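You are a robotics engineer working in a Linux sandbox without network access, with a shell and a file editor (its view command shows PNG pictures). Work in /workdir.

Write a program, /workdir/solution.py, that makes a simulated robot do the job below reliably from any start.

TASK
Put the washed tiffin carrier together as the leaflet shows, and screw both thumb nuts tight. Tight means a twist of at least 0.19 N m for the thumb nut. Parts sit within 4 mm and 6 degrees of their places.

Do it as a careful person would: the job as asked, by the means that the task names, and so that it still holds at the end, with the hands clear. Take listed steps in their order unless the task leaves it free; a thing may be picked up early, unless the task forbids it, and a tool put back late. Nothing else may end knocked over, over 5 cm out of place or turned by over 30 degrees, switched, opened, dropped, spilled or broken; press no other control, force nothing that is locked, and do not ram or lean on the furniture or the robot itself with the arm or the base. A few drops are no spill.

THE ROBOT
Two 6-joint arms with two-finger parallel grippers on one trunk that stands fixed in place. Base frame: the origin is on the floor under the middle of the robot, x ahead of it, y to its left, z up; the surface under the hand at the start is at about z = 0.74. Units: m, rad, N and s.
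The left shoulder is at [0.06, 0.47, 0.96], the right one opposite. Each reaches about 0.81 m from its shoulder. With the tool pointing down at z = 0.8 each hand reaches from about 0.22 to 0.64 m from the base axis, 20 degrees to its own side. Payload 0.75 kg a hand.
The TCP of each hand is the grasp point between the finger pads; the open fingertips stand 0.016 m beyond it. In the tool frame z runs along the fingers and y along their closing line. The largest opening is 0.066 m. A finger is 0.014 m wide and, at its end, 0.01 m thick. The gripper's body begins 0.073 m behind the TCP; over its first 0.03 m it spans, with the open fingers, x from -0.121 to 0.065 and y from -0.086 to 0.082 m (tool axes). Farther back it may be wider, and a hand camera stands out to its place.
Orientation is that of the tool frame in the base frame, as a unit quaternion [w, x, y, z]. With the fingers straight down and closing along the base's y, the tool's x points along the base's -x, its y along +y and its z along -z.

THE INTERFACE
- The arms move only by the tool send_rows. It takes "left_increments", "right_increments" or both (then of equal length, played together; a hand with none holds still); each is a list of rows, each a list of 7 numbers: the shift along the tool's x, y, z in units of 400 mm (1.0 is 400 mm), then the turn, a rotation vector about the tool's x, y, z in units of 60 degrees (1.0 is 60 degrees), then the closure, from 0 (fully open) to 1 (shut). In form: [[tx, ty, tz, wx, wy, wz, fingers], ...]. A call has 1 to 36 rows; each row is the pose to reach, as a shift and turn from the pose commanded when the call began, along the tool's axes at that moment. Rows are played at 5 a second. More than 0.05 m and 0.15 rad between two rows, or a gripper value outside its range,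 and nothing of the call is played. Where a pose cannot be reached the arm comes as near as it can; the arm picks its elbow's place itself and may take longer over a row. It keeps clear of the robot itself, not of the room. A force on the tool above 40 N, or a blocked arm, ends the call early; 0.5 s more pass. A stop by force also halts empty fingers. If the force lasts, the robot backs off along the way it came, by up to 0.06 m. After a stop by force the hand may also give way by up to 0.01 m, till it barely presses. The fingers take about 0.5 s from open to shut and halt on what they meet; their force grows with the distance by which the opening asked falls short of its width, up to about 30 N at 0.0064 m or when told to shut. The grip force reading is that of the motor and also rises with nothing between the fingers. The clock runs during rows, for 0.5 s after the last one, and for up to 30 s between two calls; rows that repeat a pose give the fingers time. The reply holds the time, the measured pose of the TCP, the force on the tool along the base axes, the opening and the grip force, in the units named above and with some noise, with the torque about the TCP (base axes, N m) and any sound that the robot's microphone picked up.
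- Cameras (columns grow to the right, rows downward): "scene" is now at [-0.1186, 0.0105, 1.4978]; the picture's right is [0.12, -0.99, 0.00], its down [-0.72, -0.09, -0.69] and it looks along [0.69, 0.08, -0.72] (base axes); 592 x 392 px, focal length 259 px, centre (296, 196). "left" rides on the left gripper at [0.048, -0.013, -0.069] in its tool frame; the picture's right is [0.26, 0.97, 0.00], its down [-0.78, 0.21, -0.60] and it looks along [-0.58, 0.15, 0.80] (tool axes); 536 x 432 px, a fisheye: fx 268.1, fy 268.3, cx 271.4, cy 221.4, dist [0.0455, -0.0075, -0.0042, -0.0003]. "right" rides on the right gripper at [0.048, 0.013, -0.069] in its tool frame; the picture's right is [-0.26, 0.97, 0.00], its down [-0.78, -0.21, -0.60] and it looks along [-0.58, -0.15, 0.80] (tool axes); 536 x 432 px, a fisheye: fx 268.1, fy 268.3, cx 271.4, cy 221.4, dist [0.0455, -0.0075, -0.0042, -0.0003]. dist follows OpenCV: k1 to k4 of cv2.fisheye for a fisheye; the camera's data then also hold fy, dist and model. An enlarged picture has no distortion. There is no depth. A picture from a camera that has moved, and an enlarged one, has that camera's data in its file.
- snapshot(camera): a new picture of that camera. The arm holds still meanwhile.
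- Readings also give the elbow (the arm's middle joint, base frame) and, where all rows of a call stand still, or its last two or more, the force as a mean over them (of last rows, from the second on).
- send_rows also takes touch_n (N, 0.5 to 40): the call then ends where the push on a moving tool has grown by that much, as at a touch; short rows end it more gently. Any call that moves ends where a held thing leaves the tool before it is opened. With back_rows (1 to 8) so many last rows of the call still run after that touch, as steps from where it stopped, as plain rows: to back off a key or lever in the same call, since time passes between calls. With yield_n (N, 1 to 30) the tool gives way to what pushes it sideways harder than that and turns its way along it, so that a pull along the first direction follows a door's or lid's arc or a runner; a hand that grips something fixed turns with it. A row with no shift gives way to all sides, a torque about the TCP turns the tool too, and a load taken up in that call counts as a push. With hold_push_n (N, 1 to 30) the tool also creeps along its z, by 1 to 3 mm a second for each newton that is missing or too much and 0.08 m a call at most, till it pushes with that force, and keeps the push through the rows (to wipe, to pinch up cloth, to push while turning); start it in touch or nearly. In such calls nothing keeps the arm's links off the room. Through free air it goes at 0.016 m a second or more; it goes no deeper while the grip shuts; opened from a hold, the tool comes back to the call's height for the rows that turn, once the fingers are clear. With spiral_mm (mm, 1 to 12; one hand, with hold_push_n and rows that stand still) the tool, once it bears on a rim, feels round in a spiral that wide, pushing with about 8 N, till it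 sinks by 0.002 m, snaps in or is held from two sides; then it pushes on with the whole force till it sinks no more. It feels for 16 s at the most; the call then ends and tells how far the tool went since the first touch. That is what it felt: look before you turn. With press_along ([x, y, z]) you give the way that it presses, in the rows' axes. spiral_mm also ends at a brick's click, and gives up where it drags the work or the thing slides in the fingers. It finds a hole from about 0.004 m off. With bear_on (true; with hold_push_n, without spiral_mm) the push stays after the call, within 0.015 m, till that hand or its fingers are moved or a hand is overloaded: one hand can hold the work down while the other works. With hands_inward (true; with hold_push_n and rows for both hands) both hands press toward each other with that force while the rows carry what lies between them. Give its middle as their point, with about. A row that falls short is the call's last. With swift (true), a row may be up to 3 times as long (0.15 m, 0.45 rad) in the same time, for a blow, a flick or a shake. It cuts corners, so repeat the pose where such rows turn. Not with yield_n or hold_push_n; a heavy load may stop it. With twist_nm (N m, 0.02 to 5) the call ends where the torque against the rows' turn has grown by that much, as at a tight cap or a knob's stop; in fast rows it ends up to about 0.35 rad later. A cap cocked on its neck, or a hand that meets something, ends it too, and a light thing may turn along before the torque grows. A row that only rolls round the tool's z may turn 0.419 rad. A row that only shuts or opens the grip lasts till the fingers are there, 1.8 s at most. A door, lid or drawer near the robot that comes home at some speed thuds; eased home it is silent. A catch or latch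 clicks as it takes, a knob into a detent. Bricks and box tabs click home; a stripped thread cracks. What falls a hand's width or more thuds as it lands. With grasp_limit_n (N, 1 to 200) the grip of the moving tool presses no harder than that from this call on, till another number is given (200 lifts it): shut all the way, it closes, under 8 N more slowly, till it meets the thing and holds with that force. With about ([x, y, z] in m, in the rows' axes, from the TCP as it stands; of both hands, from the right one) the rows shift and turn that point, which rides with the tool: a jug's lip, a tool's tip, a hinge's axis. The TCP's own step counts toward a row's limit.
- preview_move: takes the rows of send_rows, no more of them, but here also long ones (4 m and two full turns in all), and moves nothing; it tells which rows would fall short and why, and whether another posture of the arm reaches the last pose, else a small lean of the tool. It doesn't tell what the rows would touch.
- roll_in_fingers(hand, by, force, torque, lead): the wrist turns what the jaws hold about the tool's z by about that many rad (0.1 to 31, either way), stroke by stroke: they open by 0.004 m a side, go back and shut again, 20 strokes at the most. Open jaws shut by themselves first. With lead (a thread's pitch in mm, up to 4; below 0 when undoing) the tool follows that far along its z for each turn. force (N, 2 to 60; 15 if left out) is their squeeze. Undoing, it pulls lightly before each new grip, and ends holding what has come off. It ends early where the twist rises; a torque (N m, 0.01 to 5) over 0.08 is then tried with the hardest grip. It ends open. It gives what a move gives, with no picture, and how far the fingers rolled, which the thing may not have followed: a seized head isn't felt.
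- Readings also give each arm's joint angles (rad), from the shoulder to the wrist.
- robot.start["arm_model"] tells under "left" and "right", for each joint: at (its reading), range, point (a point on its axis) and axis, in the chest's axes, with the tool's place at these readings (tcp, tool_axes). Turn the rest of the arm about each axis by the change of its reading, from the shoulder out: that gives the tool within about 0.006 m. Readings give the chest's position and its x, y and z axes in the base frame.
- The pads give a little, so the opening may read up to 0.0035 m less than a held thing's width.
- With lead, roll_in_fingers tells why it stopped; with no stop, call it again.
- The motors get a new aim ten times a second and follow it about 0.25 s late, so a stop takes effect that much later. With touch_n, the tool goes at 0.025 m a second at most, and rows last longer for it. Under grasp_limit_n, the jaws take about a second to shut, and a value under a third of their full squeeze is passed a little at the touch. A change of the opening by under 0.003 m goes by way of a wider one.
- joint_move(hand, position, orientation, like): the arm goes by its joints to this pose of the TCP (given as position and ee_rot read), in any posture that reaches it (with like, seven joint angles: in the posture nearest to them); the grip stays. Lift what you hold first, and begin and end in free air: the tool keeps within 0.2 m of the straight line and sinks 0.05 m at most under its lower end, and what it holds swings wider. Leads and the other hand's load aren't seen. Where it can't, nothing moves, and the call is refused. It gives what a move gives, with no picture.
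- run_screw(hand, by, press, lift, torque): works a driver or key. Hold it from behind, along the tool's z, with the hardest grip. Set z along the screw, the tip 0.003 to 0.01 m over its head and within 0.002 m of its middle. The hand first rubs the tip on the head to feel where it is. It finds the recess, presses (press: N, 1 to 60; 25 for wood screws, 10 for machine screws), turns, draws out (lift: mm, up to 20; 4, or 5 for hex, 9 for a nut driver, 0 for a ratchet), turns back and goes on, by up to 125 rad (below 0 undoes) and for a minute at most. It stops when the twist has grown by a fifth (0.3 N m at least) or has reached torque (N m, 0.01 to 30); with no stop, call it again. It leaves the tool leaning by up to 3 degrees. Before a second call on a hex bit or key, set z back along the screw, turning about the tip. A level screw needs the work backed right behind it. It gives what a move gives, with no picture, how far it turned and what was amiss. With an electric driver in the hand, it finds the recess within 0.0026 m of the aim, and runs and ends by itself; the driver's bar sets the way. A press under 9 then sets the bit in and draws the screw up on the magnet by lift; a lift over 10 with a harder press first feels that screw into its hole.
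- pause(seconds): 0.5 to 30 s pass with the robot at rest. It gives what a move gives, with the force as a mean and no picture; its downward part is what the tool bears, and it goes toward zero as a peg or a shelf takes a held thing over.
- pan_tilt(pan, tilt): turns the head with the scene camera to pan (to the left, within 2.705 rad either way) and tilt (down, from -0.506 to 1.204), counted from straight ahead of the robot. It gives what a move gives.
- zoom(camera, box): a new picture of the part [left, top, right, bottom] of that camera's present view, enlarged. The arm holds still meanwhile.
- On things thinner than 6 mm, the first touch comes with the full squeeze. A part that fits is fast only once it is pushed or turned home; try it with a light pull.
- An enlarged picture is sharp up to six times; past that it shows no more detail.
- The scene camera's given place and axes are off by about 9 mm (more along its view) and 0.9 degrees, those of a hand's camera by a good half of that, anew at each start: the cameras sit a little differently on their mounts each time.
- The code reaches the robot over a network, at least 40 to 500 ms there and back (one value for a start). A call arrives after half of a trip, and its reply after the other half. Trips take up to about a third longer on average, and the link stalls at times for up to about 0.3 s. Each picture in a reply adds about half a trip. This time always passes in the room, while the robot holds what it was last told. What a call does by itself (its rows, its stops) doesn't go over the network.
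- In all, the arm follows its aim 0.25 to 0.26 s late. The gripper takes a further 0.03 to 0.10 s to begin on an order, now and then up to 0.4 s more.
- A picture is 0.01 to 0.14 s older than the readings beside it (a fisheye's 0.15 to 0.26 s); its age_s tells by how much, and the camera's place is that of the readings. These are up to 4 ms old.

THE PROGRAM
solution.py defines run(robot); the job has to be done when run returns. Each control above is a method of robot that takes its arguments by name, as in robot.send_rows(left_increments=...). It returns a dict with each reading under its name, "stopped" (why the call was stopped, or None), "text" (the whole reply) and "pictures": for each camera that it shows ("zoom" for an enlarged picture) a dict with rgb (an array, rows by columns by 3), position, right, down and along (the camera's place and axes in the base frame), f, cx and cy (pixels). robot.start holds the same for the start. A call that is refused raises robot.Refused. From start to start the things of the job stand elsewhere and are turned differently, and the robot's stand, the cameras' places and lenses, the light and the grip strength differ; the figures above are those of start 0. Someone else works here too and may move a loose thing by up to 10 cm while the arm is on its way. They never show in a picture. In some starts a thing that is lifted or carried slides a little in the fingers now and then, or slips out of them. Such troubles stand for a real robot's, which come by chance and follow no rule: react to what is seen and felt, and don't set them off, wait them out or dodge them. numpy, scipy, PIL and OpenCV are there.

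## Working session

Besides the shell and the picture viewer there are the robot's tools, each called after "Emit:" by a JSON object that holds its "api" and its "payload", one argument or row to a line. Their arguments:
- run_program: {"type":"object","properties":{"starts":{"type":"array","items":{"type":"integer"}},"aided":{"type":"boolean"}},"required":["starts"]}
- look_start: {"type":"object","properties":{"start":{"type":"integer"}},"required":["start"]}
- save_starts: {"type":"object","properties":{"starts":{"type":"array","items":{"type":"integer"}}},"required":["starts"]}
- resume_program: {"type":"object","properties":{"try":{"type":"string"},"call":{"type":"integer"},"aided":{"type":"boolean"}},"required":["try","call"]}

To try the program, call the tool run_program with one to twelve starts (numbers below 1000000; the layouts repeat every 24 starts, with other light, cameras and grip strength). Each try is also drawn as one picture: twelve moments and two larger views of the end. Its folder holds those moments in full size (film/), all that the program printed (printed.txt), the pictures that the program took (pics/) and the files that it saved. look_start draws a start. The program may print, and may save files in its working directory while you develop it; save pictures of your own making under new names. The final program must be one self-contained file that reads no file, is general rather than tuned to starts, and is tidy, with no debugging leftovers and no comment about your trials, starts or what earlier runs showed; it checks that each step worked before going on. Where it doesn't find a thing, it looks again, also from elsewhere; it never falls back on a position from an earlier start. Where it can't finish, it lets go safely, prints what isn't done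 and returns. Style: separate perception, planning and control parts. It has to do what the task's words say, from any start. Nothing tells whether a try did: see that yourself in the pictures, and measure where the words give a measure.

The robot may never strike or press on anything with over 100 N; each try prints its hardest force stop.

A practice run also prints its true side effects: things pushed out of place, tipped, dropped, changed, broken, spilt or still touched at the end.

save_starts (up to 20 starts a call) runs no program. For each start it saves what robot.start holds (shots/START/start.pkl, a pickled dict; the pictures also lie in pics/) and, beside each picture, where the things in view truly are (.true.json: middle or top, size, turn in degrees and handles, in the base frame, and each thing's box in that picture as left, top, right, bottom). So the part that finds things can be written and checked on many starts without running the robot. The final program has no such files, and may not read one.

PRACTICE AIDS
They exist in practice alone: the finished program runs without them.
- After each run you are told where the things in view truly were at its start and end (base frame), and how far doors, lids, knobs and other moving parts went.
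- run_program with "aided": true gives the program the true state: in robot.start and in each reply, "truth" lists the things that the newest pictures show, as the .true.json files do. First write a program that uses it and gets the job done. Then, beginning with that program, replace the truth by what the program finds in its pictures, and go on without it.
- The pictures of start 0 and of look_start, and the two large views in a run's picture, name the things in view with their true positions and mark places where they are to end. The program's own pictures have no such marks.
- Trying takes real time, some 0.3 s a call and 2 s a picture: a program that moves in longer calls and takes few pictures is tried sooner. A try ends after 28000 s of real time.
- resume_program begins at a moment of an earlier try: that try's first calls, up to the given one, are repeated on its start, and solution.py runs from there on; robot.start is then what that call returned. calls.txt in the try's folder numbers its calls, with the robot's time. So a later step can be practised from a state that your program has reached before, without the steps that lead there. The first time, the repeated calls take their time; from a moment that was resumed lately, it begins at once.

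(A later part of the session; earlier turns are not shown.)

```bash
cd /workdir; ls; ls dev; wc -l dev/p*.py
```

```text
dev
pics
runs
shots
solution.py
start0
tmp
__pycache__
a_dither.py
a_prof.py
base.py
bench.py
build.py
calib.py
dbg.py
det.py
devtools.py
ed.py
fake.py
header.txt
hts.py
kin.py
lag.py
meas.py
mont.py
p1_geometry.py
p2_vision.py
p3_parts.py
p4_linkage.py
p5_arm.py
p6_scene.py
p7_eyes.py
p8_planner.py
p9_job.py
ramp.py
replay.py
shapes_param.py
snd.py
snd2.py
sol_dev.py
st.py
strokes.py
t_clear.py
t_exec.py
t_f.py
t_hand.py
t_level.py
t_nuts.py
t_plan.py
t_st.py
t_survey.py
t_trunk.py
t_why.py
tp.sh
tr.py
tr2.py
trunkgap.py
turns.py
x_bare.py
x_dither.py
x_prof.py
x_spiral.py
   108 dev/p1_geometry.py
   442 dev/p2_vision.py
   188 dev/p3_parts.py
    83 dev/p4_linkage.py
   221 dev/p5_arm.py
   305 dev/p6_scene.py
   220 dev/p7_eyes.py
   413 dev/p8_planner.py
   474 dev/p9_job.py
  2454 total
```

```bash
cd /workdir; cat dev/p9_job.py
```

```text
from p8_planner import *  #DEV
from contextlib import suppress
from itertools import islice

# ======================================================================================
# Control 2: the steps of the job. Each one checks its result and raises Trouble if it failed.
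# ======================================================================================

LOOSE = 34 * MM         # the fingers' opening between two strokes on a nut
SNUG = 22.5 * MM        # the opening asked for while the nut still runs freely
SWEEP = np.pi / 7       # how far they may roll to either side and keep clear of the handle
FOLLOWED = 0.96         # the share of their roll that the nut follows
CLEAR = 170.2 * MM      # the height in the frame of a nut that is well clear of the handle
CLOSE = 168.95 * MM     # and of one that all but touches it
TIGHT = 0.21            # N m beyond the wrist's friction, which leaves a margin over the twist asked for
AMPLE = 0.42            # N m at which the turning stops even if the fingers still hold
ATTEMPTS = 15


class Strokes:
    """The to and fro of the fingers in one turn of a nut, as wide as the handle and the wrist's range allow.

    A step is the share of the sweep to roll to, the number of its stroke, and the opening.
    """

    def __init__(self, arm):
        self.arm, self.start = arm, arm.command
        low, high = np.clip(arm.linkage.range[5] + (0.05, -0.05) - arm.joints[5], -SWEEP, SWEEP)
        self.count = int(np.ceil(1.99 * np.pi / max(high - low, 0.2)))
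        self.middle, self.share = (low + high) / 2, 0.0

    def play(self, steps):
        """Plays the steps, following the thread down, and returns the twist that is read at their end."""
        shares, numbers, openings = np.transpose(steps)
        advances = (numbers + (openings < LOOSE) * (shares + 1) / 2) / self.count * THREAD_PITCH
        rolls = self.middle + shares * np.pi / self.count
        self.arm.play(self.start @ pose(np.outer(advances, EZ), rot(np.outer(rolls, EZ))), 1 - openings / WIDEST)
        self.share = shares[-1]
        return self.arm.twist

    def stroke(self, number, opening, end=1):
        """The fingers open, go back, shut on the nut and turn it to this share of their sweep."""
        start = 1 if number else self.share
        going_back = [(share, number, LOOSE) for share in (start, 0.35, -0.35, -1, -1) if share <= start]
        return going_back + [(share, number, opening) for share in (-1, -1 / 3, 1 / 3, 1, end) if share <= end]

    def let_go(self, number):
        self.play([(share * self.share, number, LOOSE) for share in (1, 0.5, 0, 0)])

    def friction(self):
        """The twist that is read as the open fingers roll forward."""
        return np.mean([self.play([(share, 0, LOOSE) for share in shares])
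                        for shares in ((-0.5, -1, -0.5, -0.5), (0, 0), (0.5, 0.5), (0.9, 0.9))])

    def hard_stroke(self, number, friction):
        """One stroke in thirds, which ends early at ample twist; returns the greatest twist."""
        twists = []
        for steps in (self.stroke(number, 0, -1 / 3), [(1 / 3, number, 0)] * 2, [(1, number, 0)] * 2):
            if max(twists, default=0) < AMPLE:
                twists.append(self.play(steps) - friction)
        DEV.log('stroke', number, 'of', self.count, 'friction %.2f' % friction, np.round(twists, 2)); DEV.truth('nut', near=self.arm.pose)  #DEV
        return max(twists)

    def spin(self, turns):
        """Turns a nut that runs freely by about so many turns; returns by how many."""
        strokes = max(1, round(turns * self.count / FOLLOWED))
        self.play([step for number in range(strokes) for step in self.stroke(number, SNUG)])
        self.let_go(strokes)
        return strokes * FOLLOWED / self.count

    def wrench(self, turns):
        """Turns the nut till the fingers can give no more, but by so many turns at most; returns the greatest twist."""
        friction, twists = self.friction(), [0.0]
        while len(twists) <= turns * self.count and twists[-1] < AMPLE and np.sum(np.greater(twists, 0.8 * TIGHT)) < 3:
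            twists.append(self.hard_stroke(len(twists) - 1, friction))
        self.let_go(len(twists) - 1)
        return max(twists)


def is_tight(nut, times=2):
    """Whether the nut held the last so many times that it was tightened."""
    return len(nut.twists) >= times and min(nut.twists[-times:]) >= TIGHT


class Job:
    def __init__(self, robot):
        self.link, self.scene = Link(robot), Scene()
        DEV.LINK[0], DEV.JOB[0] = self.link, self  #DEV
        self.arms = [Arm(self.link, name) for name in ("left", "right")]
        self.eyes, self.planner = Eyes(self.link, self.scene, self.arms), Planner(self.scene, self.arms)
        self.ready = False

    # ---------------------------------------------------------------- getting about

    def travel(self, arm, tool):
        arm.follow(self.planner.route(arm, arm.joints_for(tool)))

    def park(self, arm):
        if norm(arm.pose[:3, 3] - parking(arm)[:3, 3]) > 0.04:
            self.travel(arm, parking(arm))

    def release(self, arm):
        """Opens the fingers a little and draws them back, as far as the arm's reach allows."""
        arm.grip(min(arm.opening + 0.018, WIDEST), grasp_limit_n=200)
        arm.hold(None)
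        path = arm.straight(arm.pose, backed_off(arm.pose))
        arm.follow(path[:max(1, np.cumprod(arm.linkage.room(path) > 0.1).sum())], speed=0.06)

    def lift(self, arm):
        arm.move(shifted(arm.pose, EZ * (LIFT if arm.held.kind is FRAME else clearing_lift(self.scene, arm.held.pose))))

    def withdraw(self):
        """Gets the hands out of whatever they were doing, empty and clear of everything."""
        for arm in self.arms:
            if arm.command is None:
                arm.fix_command()
            if arm.held and arm.opening < 0.7 * MM:
                arm.held.lose()
                arm.hold(None)
            if self.planner.gaps(arm, 0.02)(arm.joints) < 0.012:
                self.lift(arm) if arm.held else self.release(arm)
        for arm in sorted(self.arms, key=lambda arm: arm.held is not None):
            if arm.held:
                self.check_scene()
                transfer = self.planner.try_transfer(arm.held, self.planner.stopovers(arm.held), most_stops=0)
                self.put_down(transfer) if transfer else self.lower(arm)
            self.park(arm)

    def lower(self, arm):
        """Sets down what the hand holds right where it is, by feel."""
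        arm.fix_command()
        drop = apply(arm.held.pose, arm.held.shape.skin)[:, 2].min() - TABLE_TOP
        with suppress(Trouble):
            arm.follow(arm.straight(arm.pose, shifted(arm.pose, -EZ * drop)), touch_n=6)
        arm.fix_command()
        self.release(arm)

    def give_up(self):
        """Lets go safely, and tells what is not done."""
        for arm in self.arms:
            with suppress(Trouble):
                if arm.held:
                    self.lower(arm)
        with suppress(Trouble):
            if self.ready:
                self.withdraw()
        for item in self.left_undone():
            print("Not done:", item)

    # ---------------------------------------------------------------- looking round

    def get_ready(self):
        """Parks the arms, learns where their cameras sit, and finds the board and the leaflet."""
        for arm in self.arms:
            arm.fix_command()
            self.eyes.find_mount(arm)
            raised = pose(np.r_[arm.reading[:2, 3], parking(arm)[2, 3]], DOWN)
            arm.follow(arm.joints_for(np.array([raised, parking(arm)])))
        for pan in (0.0, 0.15, -0.15):
            self.eyes.face_table(pan)
            self.ready = self.eyes.find_furniture(self.eyes.overview()) > 0.4
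            if self.ready:
                return
        raise Trouble("the board and the leaflet were not found")

    def check_scene(self):
        """Finds anew the stack, and all that the head can see of the loose parts."""
        scene, overview, held = self.scene, self.eyes.overview(), [arm.held for arm in self.arms]
        if scene.tins[0].seated:
            self.eyes.find_stack(overview)
        for part in scene.sequence() if scene.frame.pose is not None else ():
            if not (part.seated or part.seat is None or part in held) and (part.pose is None or scene.over_frame(part.pose)):
                self.eyes.find_on_frame(part)
            if not part.seated and part.kind is not NUT:
                break
        stack = [part for part in scene.sequence() if part.pose is not None and part not in held and scene.over_frame(part.pose)]
        loose = [part for part in scene.parts if part not in held + stack + [scene.frame] * bool(stack)]
        self.eyes.search(overview, [part for part in loose if part.pose is None or in_sight(overview, part, scene.solids(part))],
                         scene.work_area())
        DEV.show(overview, [scene.board] + scene.solids(scene.trunk), [scene.trunk], 'survey')  #DEV

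    def survey(self):
        """Finds the parts, with the hands' cameras where the head fails, and reads the leaflet."""
        scene, eyes = self.scene, self.eyes
        missing = lambda: [part for part in scene.parts if part.pose is None]
        self.check_scene()
        for arm in self.arms:
            for lookout in lookouts(arm)[:2] if not arm.error.postures else ():
                self.look_from(arm, lookout, missing())
            self.park(arm)
        for poses in zip(*map(lookouts, self.arms)):
            for arm, lookout in zip(self.arms, poses):
                if missing():
                    self.look_from(arm, lookout, missing())
                    self.park(arm)
        for nut in scene.nuts:
            if nut.pose is not None and not nut.seated and (tilt_of(nut.pose) > 0 or scene.on_rim(nut)):
                self.look_closely(nut)
        if scene.lid.seat is None and all(tin.pose is not None for tin in scene.tins):
            self.read_leaflet()
        if scene.lid.seat is None or scene.frame.pose is None:
            raise Trouble("the frame and the tins were not all found")

    def look_from(self, arm, lookout, parts):
        try:
            self.travel(arm, lookout)
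        except Trouble:
            if arm.command is None:
                raise
            return
        self.eyes.observe([arm])
        if parts:
            self.eyes.search(self.eyes.hand_view(arm), parts, self.scene.work_area())

    def look_closely(self, nut):
        """Makes sure how a nut lies that seems tipped over or may be propped on the board's rim."""
        arm, tool = self.planner.viewpoint(nut)
        self.travel(arm, tool)
        self.eyes.examine(arm, nut)
        self.park(arm)

    def read_leaflet(self):
        scene, eyes = self.scene, self.eyes
        order = stacking_order(eyes.close_up([scene.leaflet]), scene.leaflet, scene.tins)
        for arm in self.arms:
            if order is None:
                self.look_from(arm, lookouts(arm)[0], [])
                order = stacking_order(eyes.close_up([scene.leaflet], eyes.hand_view(arm)), scene.leaflet, scene.tins)
                self.park(arm)
        if order is None:
            raise Trouble("the order of the tins could not be read from the leaflet")
        scene.set_order(order)

    # ---------------------------------------------------------------- moving parts

    def place_frame(self):
        """Stands the frame where both hands can work on it."""
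        frame = self.scene.frame
        for station in islice(self.planner.stations(), 0, 60, 6):
            self.make_room(station)
            step = difference(station, frame.pose)
            if norm(step[:3]) < 0.01 and norm(step[3:]) < 5 * DEG:
                return
            if self.planner.try_transfer(frame, station[None]):
                self.bring(frame, lambda: station[None])
                return self.make_room(frame.pose)
        raise Trouble("there is no place for the frame that both hands reach")

    def make_room(self, station):
        """Puts aside the small parts that would be hard to get at beside a stack on this station."""
        with self.scene.foreseen(station, self.scene.nuts[0]):
            self.planner.share_rods()
        for part in [*self.scene.nuts, self.scene.handle]:
            if part.pose is not None and len(places := self.planner.waiting_places(part, station)):
                DEV.log('===== aside', part.name); DEV.checkpoint(self)  #DEV
                self.bring(part, lambda: places)

    def bring(self, part, goals, seats=False):
        """Brings the part to one of the poses that goals() gives, with new grips on the way if need be."""
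        for _ in range(4):
            self.take(part, lambda: self.planner.transfer(part, goals(), seats))
            transfer = self.planner.transfer(part, goals(), seats)
            self.put_on(transfer) if transfer.seats else self.put_down(transfer)
            self.planner.failed.pop()
            if transfer.seats or np.abs(goals() - transfer.goal).max((1, 2)).min() < 1e-6:
                self.planner.failed.clear()
                return
        raise Trouble(f"no good grip on the {part.name} came about")

    def approach(self, part, plan):
        """Brings the open hand before the part; the plan is made anew if the part lies otherwise than thought."""
        for _ in range(4):
            transfer, thought = plan(), part.pose
            arm, hover = transfer.arm, lambda: backed_off(part.pose @ transfer.grasp)
            self.park(self.planner.other(arm))
            arm.grip(transfer.opening)
            self.travel(arm, hover())
            if not self.eyes.examine(arm, part):
                raise Trouble(f"the {part.name} is not where it was")
            if part.kind.round and part.pose[:3, 2] @ thought[:3, 2] > np.cos(12 * DEG):
                part.pose = pose(part.pose[:3, 3], rot(cross(thought[:3, 2], part.pose[:3, 2])) @ thought[:3, :3])
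            change = difference(part.pose, thought)
            if norm(change[:3]) < 0.02 and norm(change[3:]) < 12 * DEG:
                if norm(change[:3]) > 0.006:
                    arm.move(hover())
                    self.eyes.observe([arm], [part])
                return transfer
        raise Trouble(f"the {part.name} was not seen for certain")

    def take(self, part, plan):
        transfer = self.approach(part, plan)
        arm, tool = transfer.arm, part.pose @ transfer.grasp
        self.planner.failed.append((arm, transfer.grasp))
        arm.move(backed_off(tool, 0.035), tool)
        DEV.log('at grasp', DEV.fmt(difference(arm.pose, tool)))  #DEV
        arm.grip(0)
        DEV.log('gripped', arm.opening, self.link.readings[arm.name + '_finger_force'], DEV.fmt(difference(arm.pose, tool)))  #DEV
        arm.hold(part)
        if arm.opening < 0.7 * MM:
            raise Trouble(f"the fingers missed the {part.name}")
        self.lift(arm)
        fit = self.eyes.observe([arm], [part], head=True)[0]
        DEV.log('in hand', arm.opening, DEV.fmt(difference(arm.in_hand, inverse(transfer.grasp)))); DEV.truth(part.name, near=part.pose)  #DEV
        if fit < GOOD_FIT - 0.1:
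            raise Trouble(f"the {part.name} did not come with the hand")

    def put_down(self, transfer):
        arm, part = transfer.arm, transfer.arm.held
        tool = lambda height: shifted(transfer.goal, EZ * height) @ inverse(arm.in_hand)
        self.travel(arm, tool(LIFT))
        self.eyes.observe([arm], [part], head=True)
        arm.move(tool(0.015), shifted(self.planner.off_the_table(arm, tool(0)), -EZ * 2 * MM), speed=0.04)
        self.release(arm)
        part.pose = transfer.goal
        fit = self.eyes.observe([arm], [part], head=True)[0]
        DEV.log('put down', '%.2f' % fit, DEV.fmt(difference(part.pose, transfer.goal))); DEV.truth(part.name, near=part.pose)  #DEV
        if fit < GOOD_FIT:
            raise Trouble(f"the {part.name} did not stay where it was put")

    def put_on(self, transfer):
        """Threads the part on to the rods, or lays it between them, while the other hand's camera watches."""
        arm, part, scene, frame = transfer.arm, transfer.arm.held, self.scene, self.scene.frame
        seat, watcher = inverse(frame.pose) @ transfer.goal, self.planner.other(arm)
        tool = lambda height: frame.pose @ shifted(seat, EZ * height) @ inverse(arm.in_hand)
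        holes = np.outer((1, -1), EX * ROD_X * (not part.kind.round)) + EZ * LUG_LOW * (part.kind is TIN)
        mouth = 0.012 if part.kind is LID else ROD_TOP - seat[2, 3] - holes[0, 2]       # where the holes meet the rods
        entered = max(mouth - 0.01, -0.001)

        def look():
            """How far the holes are off sideways, and how high over its seat the part is."""
            fits = self.eyes.observe([arm, watcher], [part, frame], head=True)
            off = apply(inverse(frame.pose @ seat) @ part.pose, holes) - holes
            DEV.log('look', DEV.fmt(difference(inverse(frame.pose @ seat) @ part.pose, pose())), 'miss %.1f' % (np.linalg.norm(off[:, :2], axis=1).max() * 1000), 'mouth %.0f' % (mouth * 1000), np.round(fits, 2))  #DEV
            if fits[0] < GOOD_FIT - 0.1 or fits[1] < GOOD_FIT:
                raise Trouble(f"the {part.name} or the frame is not where it should be")
            return np.linalg.norm(off[:, :2], axis=1).max(), off[:, 2].max()

        self.travel(arm, tool(clearing_lift(scene, transfer.goal)))
        self.travel(watcher, self.planner.watching_pose(watcher, apply(frame.pose @ seat, holes + EZ * mouth)))
        look()
        for _ in range(8):
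            arm.move(tool(mouth + 0.02), tool(mouth + 0.007), speed=0.04)
            if look()[0] > 2.5 * MM:
                continue
            arm.move(tool(mouth + 0.003), tool(entered), speed=0.03)
            DEV.log('peck', DEV.fmt(difference(inverse(frame.pose @ seat) @ part.pose, pose())))  #DEV
            if part.kind is NUT and scene.off_seat(part)[0][2] > mouth - 3 * MM:
                arm.feel_for_hole()
                DEV.log('spiral', self.link.readings.get(f'the {arm.name} tool went since the first touch'))  #DEV
            if look()[1] < mouth - 4 * MM:
                break
        else:
            raise Trouble(f"the {part.name} did not go on to the rods")
        if entered > 0:
            arm.move(tool(-0.004), speed=0.05)
        self.release(arm)
        part.pose = frame.pose @ seat
        look()
        DEV.truth(part.name, near=part.pose); DEV.truth('frame')  #DEV
        part.seated = scene.sits_right(part)
        if not part.seated:
            raise Trouble(f"the {part.name} does not sit right")

    # ---------------------------------------------------------------- screwing

    def see_stack(self, arms, nut):
        fits = self.eyes.observe(arms, [nut, self.scene.handle], head=True)
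        DEV.log('stack', np.round(fits, 2), 'nut z %.1f' % ((inverse(self.scene.frame.pose) @ nut.pose)[2, 3] * 1000)); DEV.truth('nut', near=nut.pose); DEV.truth('frame')  #DEV
        if min(fits) < GOOD_FIT - 0.1:
            raise Trouble("the carrier or its nut is not where it was")

    def reach_nut(self, arm, nut, lean=0.0, watchers=()):
        """Sets the open fingers round a nut that sits on its rod."""
        tool = lambda: self.planner.nut_tool(nut, lean)
        if norm(difference(tool(), arm.pose)[:3]) > 0.012:
            arm.grip(LOOSE + 6 * MM)
            self.travel(arm, backed_off(tool(), OVER_NUT))
            self.see_stack([arm, *watchers], nut)
            arm.move(backed_off(tool(), 0.025), tool(), speed=0.04)
        for _ in range(3):
            self.see_stack([arm, *watchers], nut)
            step = difference(tool(), arm.pose)
            DEV.log('at nut', DEV.fmt(-step))  #DEV
            if norm(step[:3]) < 1.5 * MM and norm(step[3:]) < 2 * DEG:
                return
            arm.move(tool(), speed=0.02)
            if norm(step[:3]) < 4 * MM:
                return

    def run_down(self, nut, height):
        """Screws the nut down to this height in the frame, with a light grip."""
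        turns_left = lambda: (nut.seat[2, 3] - height) / THREAD_PITCH
        if turns_left() < 0.1:
            return
        arm = self.planner.arm_for(nut)
        watcher = self.planner.other(arm)
        self.travel(watcher, self.planner.watching_pose(watcher, nut.pose[None, :3, 3]))
        while turns_left() >= 0.1:
            self.reach_nut(arm, nut, watchers=[watcher])
            nut.seat[2, 3] -= THREAD_PITCH * Strokes(arm).spin(turns_left() if turns_left() < 1.5 else FOLLOWED)
        self.release(arm)
        self.check_height(nut, [arm, watcher])

    def check_height(self, nut, arms):
        self.see_stack(arms, nut)
        if (lag := self.scene.off_seat(nut)[0][2]) > 2 * MM:
            nut.seat[2, 3], nut.twists = min(nut.seat[2, 3] + lag, THREAD_START), []
            raise Trouble("the nut has not gone down its rod")

    def tighten(self, nut, other):
        """Turns the nut hard, while the other hand steadies the carrier by the other nut.

        Till that one bears as well, it gets a part of a turn only, or it would lever the handle up.
        """
        arm, steadier = self.planner.arm_for(nut), self.planner.arm_for(other)
        self.travel(arm, backed_off(self.planner.nut_tool(nut), OVER_NUT))
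        self.reach_nut(steadier, other, STEADY_LEAN)
        steadier.grip(0, grasp_limit_n=8)
        self.reach_nut(arm, nut)
        nut.twists.append(Strokes(arm).wrench(1 if is_tight(other, times=1) else 0.3))
        self.release(arm)
        self.release(steadier)
        self.check_height(nut, [arm, steadier])

    # ---------------------------------------------------------------- the whole

    def assemble(self):
        """Takes the steps that are still open, in the leaflet's order."""
        scene = self.scene
        if not scene.tins[0].seated:
            DEV.log('===== frame'); DEV.checkpoint(self)  #DEV
            self.place_frame()
        for part in scene.sequence():
            if part.pose is None:
                raise Trouble(f"a {part.name} was not found")
            if not part.seated:
                DEV.log('=====', part.name); DEV.checkpoint(self)  #DEV
                if part.kind is NUT:
                    self.planner.share_rods()
                self.bring(part, lambda: seat_poses(scene, part), seats=True)
            if part.kind is NUT:
                self.run_down(part, CLOSE if all(nut.seated for nut in scene.nuts) else CLEAR)
        self.run_down(scene.nuts[0], CLOSE)
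        while not all(map(is_tight, scene.nuts)):
            nut, other = sorted(scene.nuts, key=lambda nut: len(nut.twists))
            if len(nut.twists) == 8:
                raise Trouble("the nuts do not come tight")
            DEV.log('===== tighten'); DEV.checkpoint(self)  #DEV
            self.tighten(nut, other)

    def left_undone(self):
        return ([f"a {part.name} is not in its place" for part in self.scene.parts if part.kind is not FRAME and not part.seated] +
                ["a nut is not tight" for nut in self.scene.nuts if not is_tight(nut)])


def run(robot):
    robot = DEV.Recorder(robot)  #DEV
    work(Job(robot))
    DEV.probe(globals())  #DEV


def work(job):
    """Looks, does what is still to do and looks again, till all is done or the attempts are used up."""
    for _ in range(ATTEMPTS):
        try:
            job.withdraw() if job.ready else job.get_ready()
            job.survey()
            if not job.left_undone():
                return
            job.assemble()
        except Trouble as trouble:
            print("Trouble:", trouble)
            DEV.log('TROUBLE', trouble); DEV.troubled()  #DEV
    job.give_up()
```

```bash
cd /workdir; cat dev/x_bare.py; cat dev/devtools.py; cat dev/sol_dev.py; cat dev/p5_arm.py
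```

```text
import sys,os; os.environ['OMP_NUM_THREADS']=os.environ['OPENBLAS_NUM_THREADS']='1'; sys.path.insert(0,'/workdir/dev')
from p9_job import *
import p9_job, builtins
class Bare(Job):
    def see_stack(self, arms, nut):
        fits = self.eyes.observe(arms, [nut, self.scene.frame], head=True)
        DEV.log('stack', np.round(fits, 2), 'nut z %.1f' % ((inverse(self.scene.frame.pose) @ nut.pose)[2, 3] * 1000)); DEV.truth('nut', near=nut.pose)
    def make_room(self, station): pass
    def check_height(self, nut, arms): self.see_stack(arms, nut)
def run(robot):
    builtins.print_ = builtins.print
    job = Bare(DEV.Recorder(robot)); S = job.scene
    job.get_ready(); job.survey(); job.place_frame()
    for nut in S.nuts:
        job.planner.share_rods()
        job.bring(nut, lambda: seat_poses(S, nut), seats=True)
        job.run_down(nut, 173*MM)
    nut, other = S.nuts
    job.run_down(nut, 169.5*MM)
    for k in range(5):
        DEV.log('===== tighten'); DEV.checkpoint(job)
        arm, steadier = job.planner.arm_for(nut), job.planner.arm_for(other)
        if k == 0:
            job.travel(arm, backed_off(job.planner.nut_tool(nut), OVER_NUT))
            job.reach_nut(steadier, other, STEADY_LEAN); steadier.grip(0, grasp_limit_n=8)
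        job.reach_nut(arm, nut)
        t = Strokes(arm).wrench(1); nut.seat[2, 3] -= MM
        DEV.log('wrench', t)
        if t > 0.25: break
    job.release(arm); job.release(steadier)
import os,cv2,numpy as np,time,pickle
from dbg import overlay,fmt
N=[0]; LINK=[None]; SHOW=[True]
def log(*a):
    L=LINK[0]; t=L.readings.get('time_s',0) if L else 0
    with open('log.txt','a') as f: print('%6.1f #%d'%(t,getattr(L,'calls',0)),*a,file=f)
def show(view,things,screens,tag):
    if not SHOW[0]: return
    N[0]+=1; os.makedirs('ov',exist_ok=True)
    cv2.imwrite(f'ov/{N[0]:03d}_{tag}.jpg',overlay(view,things,screens,s=2 if view.size[0]<700 else 1),[1,88]); log('   picture',N[0])
def truth(name,zmin=0,near=None):
    L=LINK[0]
    for t in L.readings.get('truth',[]) or []:
        if name in t['name'] and t['centre'][2]>zmin and (near is None or np.linalg.norm(near[:3,3]-t['centre'])<(0.12 if name=='frame' else 0.055)): log('   truth',t['name'],t['centre'],t.get('yaw'),t.get('tilt'),t.get('foot_top_z'))
TROUBLES=[0,7]
def troubled():
    TROUBLES[0]+=1
    if TROUBLES[0]>=TROUBLES[1]: raise End('too many troubles')
def state(job):
    S=job.scene
    return dict(parts=[{k:v for k,v in vars(p).items() if k not in('kind','shape')} for p in S.parts],order=[S.parts.index(t) for t in S.tins],board=S.board.pose,trunk=S.trunk.pose,leaflet=S.leaflet.pose,whole=job.eyes.whole,nuts=[S.parts.index(t) for t in S.nuts],
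        arms=[{k:(S.parts.index(v) if k=='held' and v else v) for k,v in vars(a).items() if k!='link'} for a in job.arms],calls=job.link.calls,readings={k:v for k,v in job.link.readings.items() if k in('arm_model','chest position','pictures')})
JOB=[None]
def dump(tag,**info):
    """Appends the state before a perception step to states.pkl."""
    job=JOB[0]
    if job is None or not SHOW[0]: return
    st=state(job); st['whole']=job.eyes.whole.camera.pose; st['readings']=None; S=job.scene
    ix=lambda v:[ix(x) for x in v] if isinstance(v,(list,tuple)) else S.parts.index(v) if any(v is p for p in S.parts) else job.arms.index(v) if any(v is a for a in job.arms) else v
    with open('states.pkl','ab') as f: pickle.dump((tag,job.link.calls,{k:ix(v) for k,v in info.items()},st),f)
def states(folder):
    with open(folder+'/states.pkl','rb') as f:
        while True:
            try: yield pickle.load(f)
            except EOFError: return
def checkpoint(job):
    job.eyes.whole._maps={}
def restore(job,st):
    S=job.scene; S.trunk.pose=st.get('trunk',S.trunk.pose); S.board.pose=st['board']; S.leaflet.pose=st['leaflet']; job.eyes.whole=st['whole']; job.eyes.whole.name='scene'; job.link.calls=st['calls']
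    for p,d in zip(S.parts,st['parts']): vars(p).update(d)
    S.tins=[S.parts[i] for i in st['order']]; S.nuts=[S.parts[i] for i in st['nuts']]
    for a,d in zip(job.arms,st['arms']):
        vars(a).update(d)
        if d['held'] is not None: a.held=S.parts[d['held']]
class Recorder:
    """Wraps the robot and writes every reply to tape.pkl."""
    def __init__(s,robot):
        s.robot=robot; s.Refused=robot.Refused; s.start=robot.start; s.f=open('tape.pkl','wb'); s.put('start',{},robot.start)
    def put(s,name,args,r):
        r=dict(r); r['pictures']={k:dict(p,rgb=cv2.imencode('.png',np.asarray(p['rgb']))[1]) for k,p in (r.get('pictures') or {}).items()}
        pickle.dump((name,args,r),s.f); s.f.flush()
    def __getattr__(s,name):
        def call(**a):
            r=getattr(s.robot,name)(**a); s.put(name,a,r); return r
        return call
def tape(folder):
    out=[]
    with open(folder+'/tape.pkl','rb') as f:
        while True:
            try: out.append(pickle.load(f))
            except EOFError: return out
def unpack(r): return dict(r,pictures={k:dict(p,rgb=cv2.imdecode(p['rgb'],1)) for k,p in r['pictures'].items()})
class End(BaseException): pass
class Replay:
    class Refused(Exception): pass
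    def __init__(s,folder,first=0,last=10**9):
        s.T=tape(folder); s.start=dict(unpack(s.T[0][2])); s.i=first; s.last=min(last,len(s.T)-1)
        for n,a,r in s.T[1:first+1]: s.start.update({k:v for k,v in r.items() if k!='pictures'})
    def __getattr__(s,name):
        def call(**a):
            s.i+=1
            if s.i>s.last: raise End('end of tape')
            n,_,r=s.T[s.i]
            if n!=name: raise End(f'tape has {n} at {s.i}, asked {name}')
            return unpack(r)
        return call
def resume(Job,robot,folder,call,first=None):
    st=pickle.load(open(f'/workdir/runs/{folder}/state{call}.pkl','rb')); R=Recorder(robot)
    now=dict(robot.start); R.start=dict(now,**{k:v for k,v in Replay('/workdir/runs/'+(first or folder)).start.items()})
    job=Job(R); job.link.readings.update(now); restore(job,st); return job
PROBE=[True]
def probe(G):
    """Undoes each nut in small steps and logs the twist."""
    job=JOB[0]
    if not PROBE[0] or job.left_undone() or not job.link.robot.start.get('truth'): return
    log('===== probe')
    for nut,other in (job.scene.nuts,job.scene.nuts[::-1]):
        arm,steadier=job.planner.arm_for(nut),job.planner.arm_for(other)
        job.travel(arm,G['backed_off'](job.planner.nut_tool(nut),G['OVER_NUT'])); job.reach_nut(steadier,other,G['STEADY_LEAN']); steadier.grip(0,grasp_limit_n=8); job.reach_nut(arm,nut)
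        S=G['Strokes'](arm); L=G['LOOSE']
        f=np.mean([S.play([(s,0,L) for s in ss]) for ss in ((0.5,1,0.5,0.5),(0,0),(-0.5,-0.5))])
        for k in range(3):
            S.play([(s,0,L) for s in (-0.35,0.35,1,1)]+[(1,0,0)]*2); out=[]
            for s in (0.7,0.4,0,-0.5,-1):
                t=S.play([(s,0,0)]*2)-f
                y=[u['yaw'] for u in job.link.readings['truth'] if 'nut' in u['name'] and np.linalg.norm(arm.pose[:3,3]-u['centre'])<0.05]
                out.append('%.2f@%s'%(t,y and int(y[0])))
            log('undo',arm.name,k,'f %.2f'%f,' '.join(out)); S.play([(-1,0,L)]*2)
        S.let_go(0); job.release(arm); job.release(steadier)
import sys,os; os.environ['OMP_NUM_THREADS']=os.environ['OPENBLAS_NUM_THREADS']='1'; sys.path.insert(0,'/workdir/dev')
from p9_job import *
from p3_parts import *  #DEV
from p4_linkage import *  #DEV
from scipy.spatial.distance import cdist

# ======================================================================================
# Control 1: one arm. It learns from its camera where its tool truly is, and leads its
# soft joints by as much as weight and friction hold them back.
# ======================================================================================


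class Trouble(Exception):
    """A step did not work out."""


class Link:
    """The robot's controls, with the newest readings."""

    def __init__(self, robot):
        self.robot, self.readings = robot, dict(robot.start)

    def call(self, control, **arguments):
        try:
            reply = getattr(self.robot, control)(**arguments)
        except self.robot.Refused as refusal:
            raise Trouble(f"{control} was refused: {refusal}")
        self.readings.update(reply)
        self.calls = getattr(self, 'calls', 0) + 1  #DEV
        return reply


class ReadingError:
    """The nudge from the tool's read pose to its true one, as a Gaussian process over the postures."""

    DEVIATIONS = np.r_[[1.2 * DEG] * 3, [2.5 * DEG] * 3,           # offsets of the joints
                       0.15 * DEG, 0.15 * DEG, 1.5 * DEG,          # their give under weight, per N m
                       0.01, 0.01, 0.004, 0.2 * DEG, 0.2 * DEG, DEG,   # offset of the scene camera's frame
                       [MM] * 3, [0.3 * DEG] * 3]                  # error left in the hand camera's mount
    LOCAL = np.diag(np.r_[[1.2 * MM] * 3, [0.3 * DEG] * 3] ** 2)

    def __init__(self, linkage):
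        self.linkage = linkage
        self.postures, self.rows, self.errors, self.noises = [], [], [], []
        self.load = 0.0
        self.weights = np.zeros(len(self.DEVIATIONS))

    def features(self, q):
        jacobian, tool = self.linkage.jacobian(q), self.linkage.tool(q)
        rigid = np.tile(np.eye(6), q.shape[:-1] + (1, 1))
        rigid[..., :3, 3:] = np.swapaxes(cross(np.eye(3), tool[..., None, :3, 3]), -1, -2)
        own = np.zeros_like(rigid)
        own[..., :3, :3] = own[..., 3:, 3:] = tool[..., :3, :3]
        give = (jacobian * self.linkage.weight(q, self.load)[..., None, :])[..., [1, 2, 4]]
        return np.concatenate([jacobian, give, rigid, own], -1) * self.DEVIATIONS

    def _kinship(self, postures):
        return np.exp(-cdist(postures, self.postures) / 0.6)

    def _local(self, postures):
        return np.kron(self._kinship(postures), self.LOCAL)

    def learn(self, q, error, noise):
        self.postures.append(q), self.rows.extend(self.features(q)), self.errors.extend(error), self.noises.append(noise)
        rows = np.array(self.rows)
        self._inverse = np.linalg.inv(rows @ rows.T + self._local(np.array(self.postures)) + block_diag(*self.noises))
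        self._pulls = self._inverse @ self.errors
        self.weights = rows.T @ self._pulls

    def at(self, q):
        """The expected nudge for each of the postures."""
        nudge = self.features(q) @ self.weights
        if self.postures:
            nudge += (self._kinship(q.reshape(-1, 6)) @ self._pulls.reshape(-1, 6) @ self.LOCAL).reshape(q.shape)
        return nudge

    def covariance(self, q):
        rows = self.features(q)
        prior = rows @ rows.T + self.LOCAL
        if not self.postures:
            return prior
        between = rows @ np.array(self.rows).T + self._local(q[None])
        return prior - between @ self._inverse @ between.T


class Arm:
    SAG = np.array([0, 2.9, 3.0, 11, 10, 0]) * 1e-3                # rad per N m of weight
    FRICTION = np.array([5.2, 3.0, 3.0, 2.5, 2.2, 4.8]) * 1e-3     # rad
    LOAD_FRICTION = np.array([0, 1.4, 1.6, 2.5, 0, 0]) * 1e-3      # rad per N m of weight

    def __init__(self, link, name):
        self.link, self.name, self.side = link, name, 1 if name == "left" else -1
        self.linkage = Linkage(link.readings["arm_model"][name], link.readings["chest position"])
        self.error = ReadingError(self.linkage)
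        self.given_mount = self.mount = inverse(self.reading) @ View(link.readings["pictures"][name]).given
        self.command, self.closure = None, 0.0      # the command is None while it is not known
        self.held, self.in_hand = None, None

    @property
    def reading(self):
        w, x, y, z = self.link.readings[self.name + "_ee_rot"]
        return pose(self.link.readings[self.name + "_position"], Rotation.from_quat([x, y, z, w]).as_matrix())

    @property
    def opening(self):
        return max(0.0, self.link.readings[self.name + "_gripper_width"])

    @property
    def twist(self):
        """The torque that works against a roll of the tool, with the wrist's own friction."""
        return -float(self.reading[:3, 2] @ self.link.readings[self.name + "_wrist_torque"])

    @property
    def joints(self):
        return self.linkage.joints(self.reading)

    @property
    def pose(self):
        return self.pose_at(self.joints)

    def pose_at(self, q):
        """Where the tool truly is at these joint readings."""
        return nudged(self.linkage.tool(q), self.error.at(q))

    def joints_for(self, goal):
        """The joint readings at which the tool truly is at the goal."""
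        q = self.linkage.joints(goal)
        for _ in range(2):
            q = self.linkage.joints(nudged(goal, -self.error.at(q)))
        return q

    def hand(self, opening=None):
        return hand_shape(round((self.opening if opening is None else opening) / MM), self.side)

    def solids(self, q=None, opening=None):
        """The hand, the forearm and the upper arm in the present posture, or in any number of others."""
        q = np.atleast_2d(self.joints if q is None else q)
        elbow, wrist, _, axes = self.linkage.chain(q)
        links = [pose(elbow, axes_from(axes[:, 1], unit(end - elbow))) for end in (wrist, self.linkage.shoulder)]
        return [Node(place, self.hand(opening)) for place in self.pose_at(q)] + [Node(place, LINK) for place in np.concatenate(links)]

    def trunk_room(self, q, opening=None):
        """How far the hand stays outside the zone round the trunk, which the robot keeps it out of by its readings."""
        tools = self.linkage.tool(q)
        x, _, z = np.moveaxis(tools[..., :3, :3] @ self.hand(opening).skin.T + tools[..., :3, 3:], -2, 0)
        return np.hypot(np.maximum(x - TRUNK_FRONT, 0), np.maximum(z - TRUNK_TOP, 0)).min() - 10 * MM

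    def fix_command(self):
        """Makes the commanded pose known exactly, by commanding outright the one that holds the arm where it is."""
        q = self.joints
        self.command = self.linkage.tool(q + self.SAG * self.linkage.weight(q, self.error.load))
        x, y, z, w = Rotation.from_matrix(self.command[:3, :3]).as_quat().tolist()
        self.link.call("joint_move", hand=self.name, position=self.command[:3, 3].tolist(), orientation=[w, x, y, z],
                       like=list(self.link.readings[self.name + "_joint angles"]))

    def play(self, commands, closures=None, **options):
        """Sends the poses as rows, with the present closure unless one is given for each."""
        closures = np.full(len(commands), self.closure) if closures is None else np.array(closures, float)
        for chunk in np.array_split(np.arange(len(commands)), 1 + (len(commands) - 1) // 36):
            relative = inverse(self.command) @ commands[chunk]
            rows = np.c_[relative[:, :3, 3] / 0.4, rotvec(relative) / (60 * DEG), closures[chunk]]
            reply = self.link.call("send_rows", **{self.name + "_increments": rows.tolist()}, **options)
            self.command, self.closure = commands[chunk[-1]], closures[chunk[-1]]
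            if self.held:
                self.held.pose = self.pose @ self.in_hand
            if hindrance := reply["stopped"] or next((key for key in reply if "out of reach" in key), None):
                self.command = None
                raise Trouble(f"the {self.name} arm was stopped: {hindrance}")

    def follow(self, path, speed=0.16, **options):
        """Runs from the present posture through the postures of the path, and eases in at its end."""
        path = np.r_[self.joints[None], path]
        path = resampled(path, np.abs(np.diff(path, axis=0)).max(1) / 0.02)
        tools = self.linkage.tool(path)
        steps = difference(tools[1:], tools[:-1])
        lengths = np.maximum(np.linalg.norm(steps[:, :3], axis=1) / (0.2 * speed), np.linalg.norm(steps[:, 3:], axis=1) / 0.11)
        rows = resampled(path, lengths, ease=True)[1:]
        moves = np.diff(np.r_[path[:1], rows], axis=0)
        sliding = np.sign(moves) * (np.abs(rows - path[0]).max(0) > 0.0008)
        rows, sliding = np.r_[rows, rows[-1:], rows[-1:]], np.r_[sliding, sliding[-1:], np.zeros((1, 6))]
        weight = self.linkage.weight(rows, self.error.load)
        leads = self.SAG * weight + sliding * (self.FRICTION + self.LOAD_FRICTION * np.abs(weight))
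        self.play(self.linkage.tool(rows + leads), **options)

    def straight(self, start, goal):
        """The postures along a straight line between two poses."""
        step = difference(goal, start)
        count = int(max(norm(step[:3]) / 0.01, norm(step[3:]) / 0.1)) + 1
        return self.joints_for(nudged(start, np.outer(np.arange(1, count + 1) / count, step)))

    def move(self, *goals, speed=0.06):
        path = np.concatenate([self.straight(*leg) for leg in zip((self.pose,) + goals, goals)])
        if self.linkage.room(path).min() < 0:
            raise Trouble(f"the {self.name} arm cannot reach that far")
        self.follow(path, speed)

    def grip(self, opening, **options):
        self.closure = float(np.clip(1 - opening / WIDEST, 0, 1))
        self.play(np.array([self.command] * 2), **options)

    def feel_for_hole(self):
        """Presses what the hand holds straight down and feels round till it sinks."""
        self.link.call("send_rows", **{self.name + "_increments": [[0, 0, 0, 0, 0, 0, self.closure]] * 4},
                       hold_push_n=4, spiral_mm=5, press_along=(-self.command[2, :3]).tolist())
        self.fix_command()
        self.held.pose = self.pose @ self.in_hand

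    def hold(self, part):
        """Notes that the hand now carries the part, or nothing."""
        self.error.load = part.kind.mass if part else 0.0
        self.held, self.in_hand = part, part and inverse(self.pose) @ part.pose


def resampled(path, lengths, ease=False):
    """Points along a path whose legs have these lengths, at most one unit apart."""
    along = np.r_[0, np.cumsum(lengths + 1e-9)]
    if ease:
        count = int(along[-1]) + 4
        pace = np.minimum(1, np.minimum(0.45 * np.arange(1, count + 1), 0.3 * np.arange(count, 0, -1) - 0.15))
        marks = np.r_[0, np.cumsum(pace)] / pace.sum() * along[-1]
    else:
        marks = np.union1d(along, np.arange(along[-1]))
    return np.stack([np.interp(marks, along, values) for values in path.T], 1)
```

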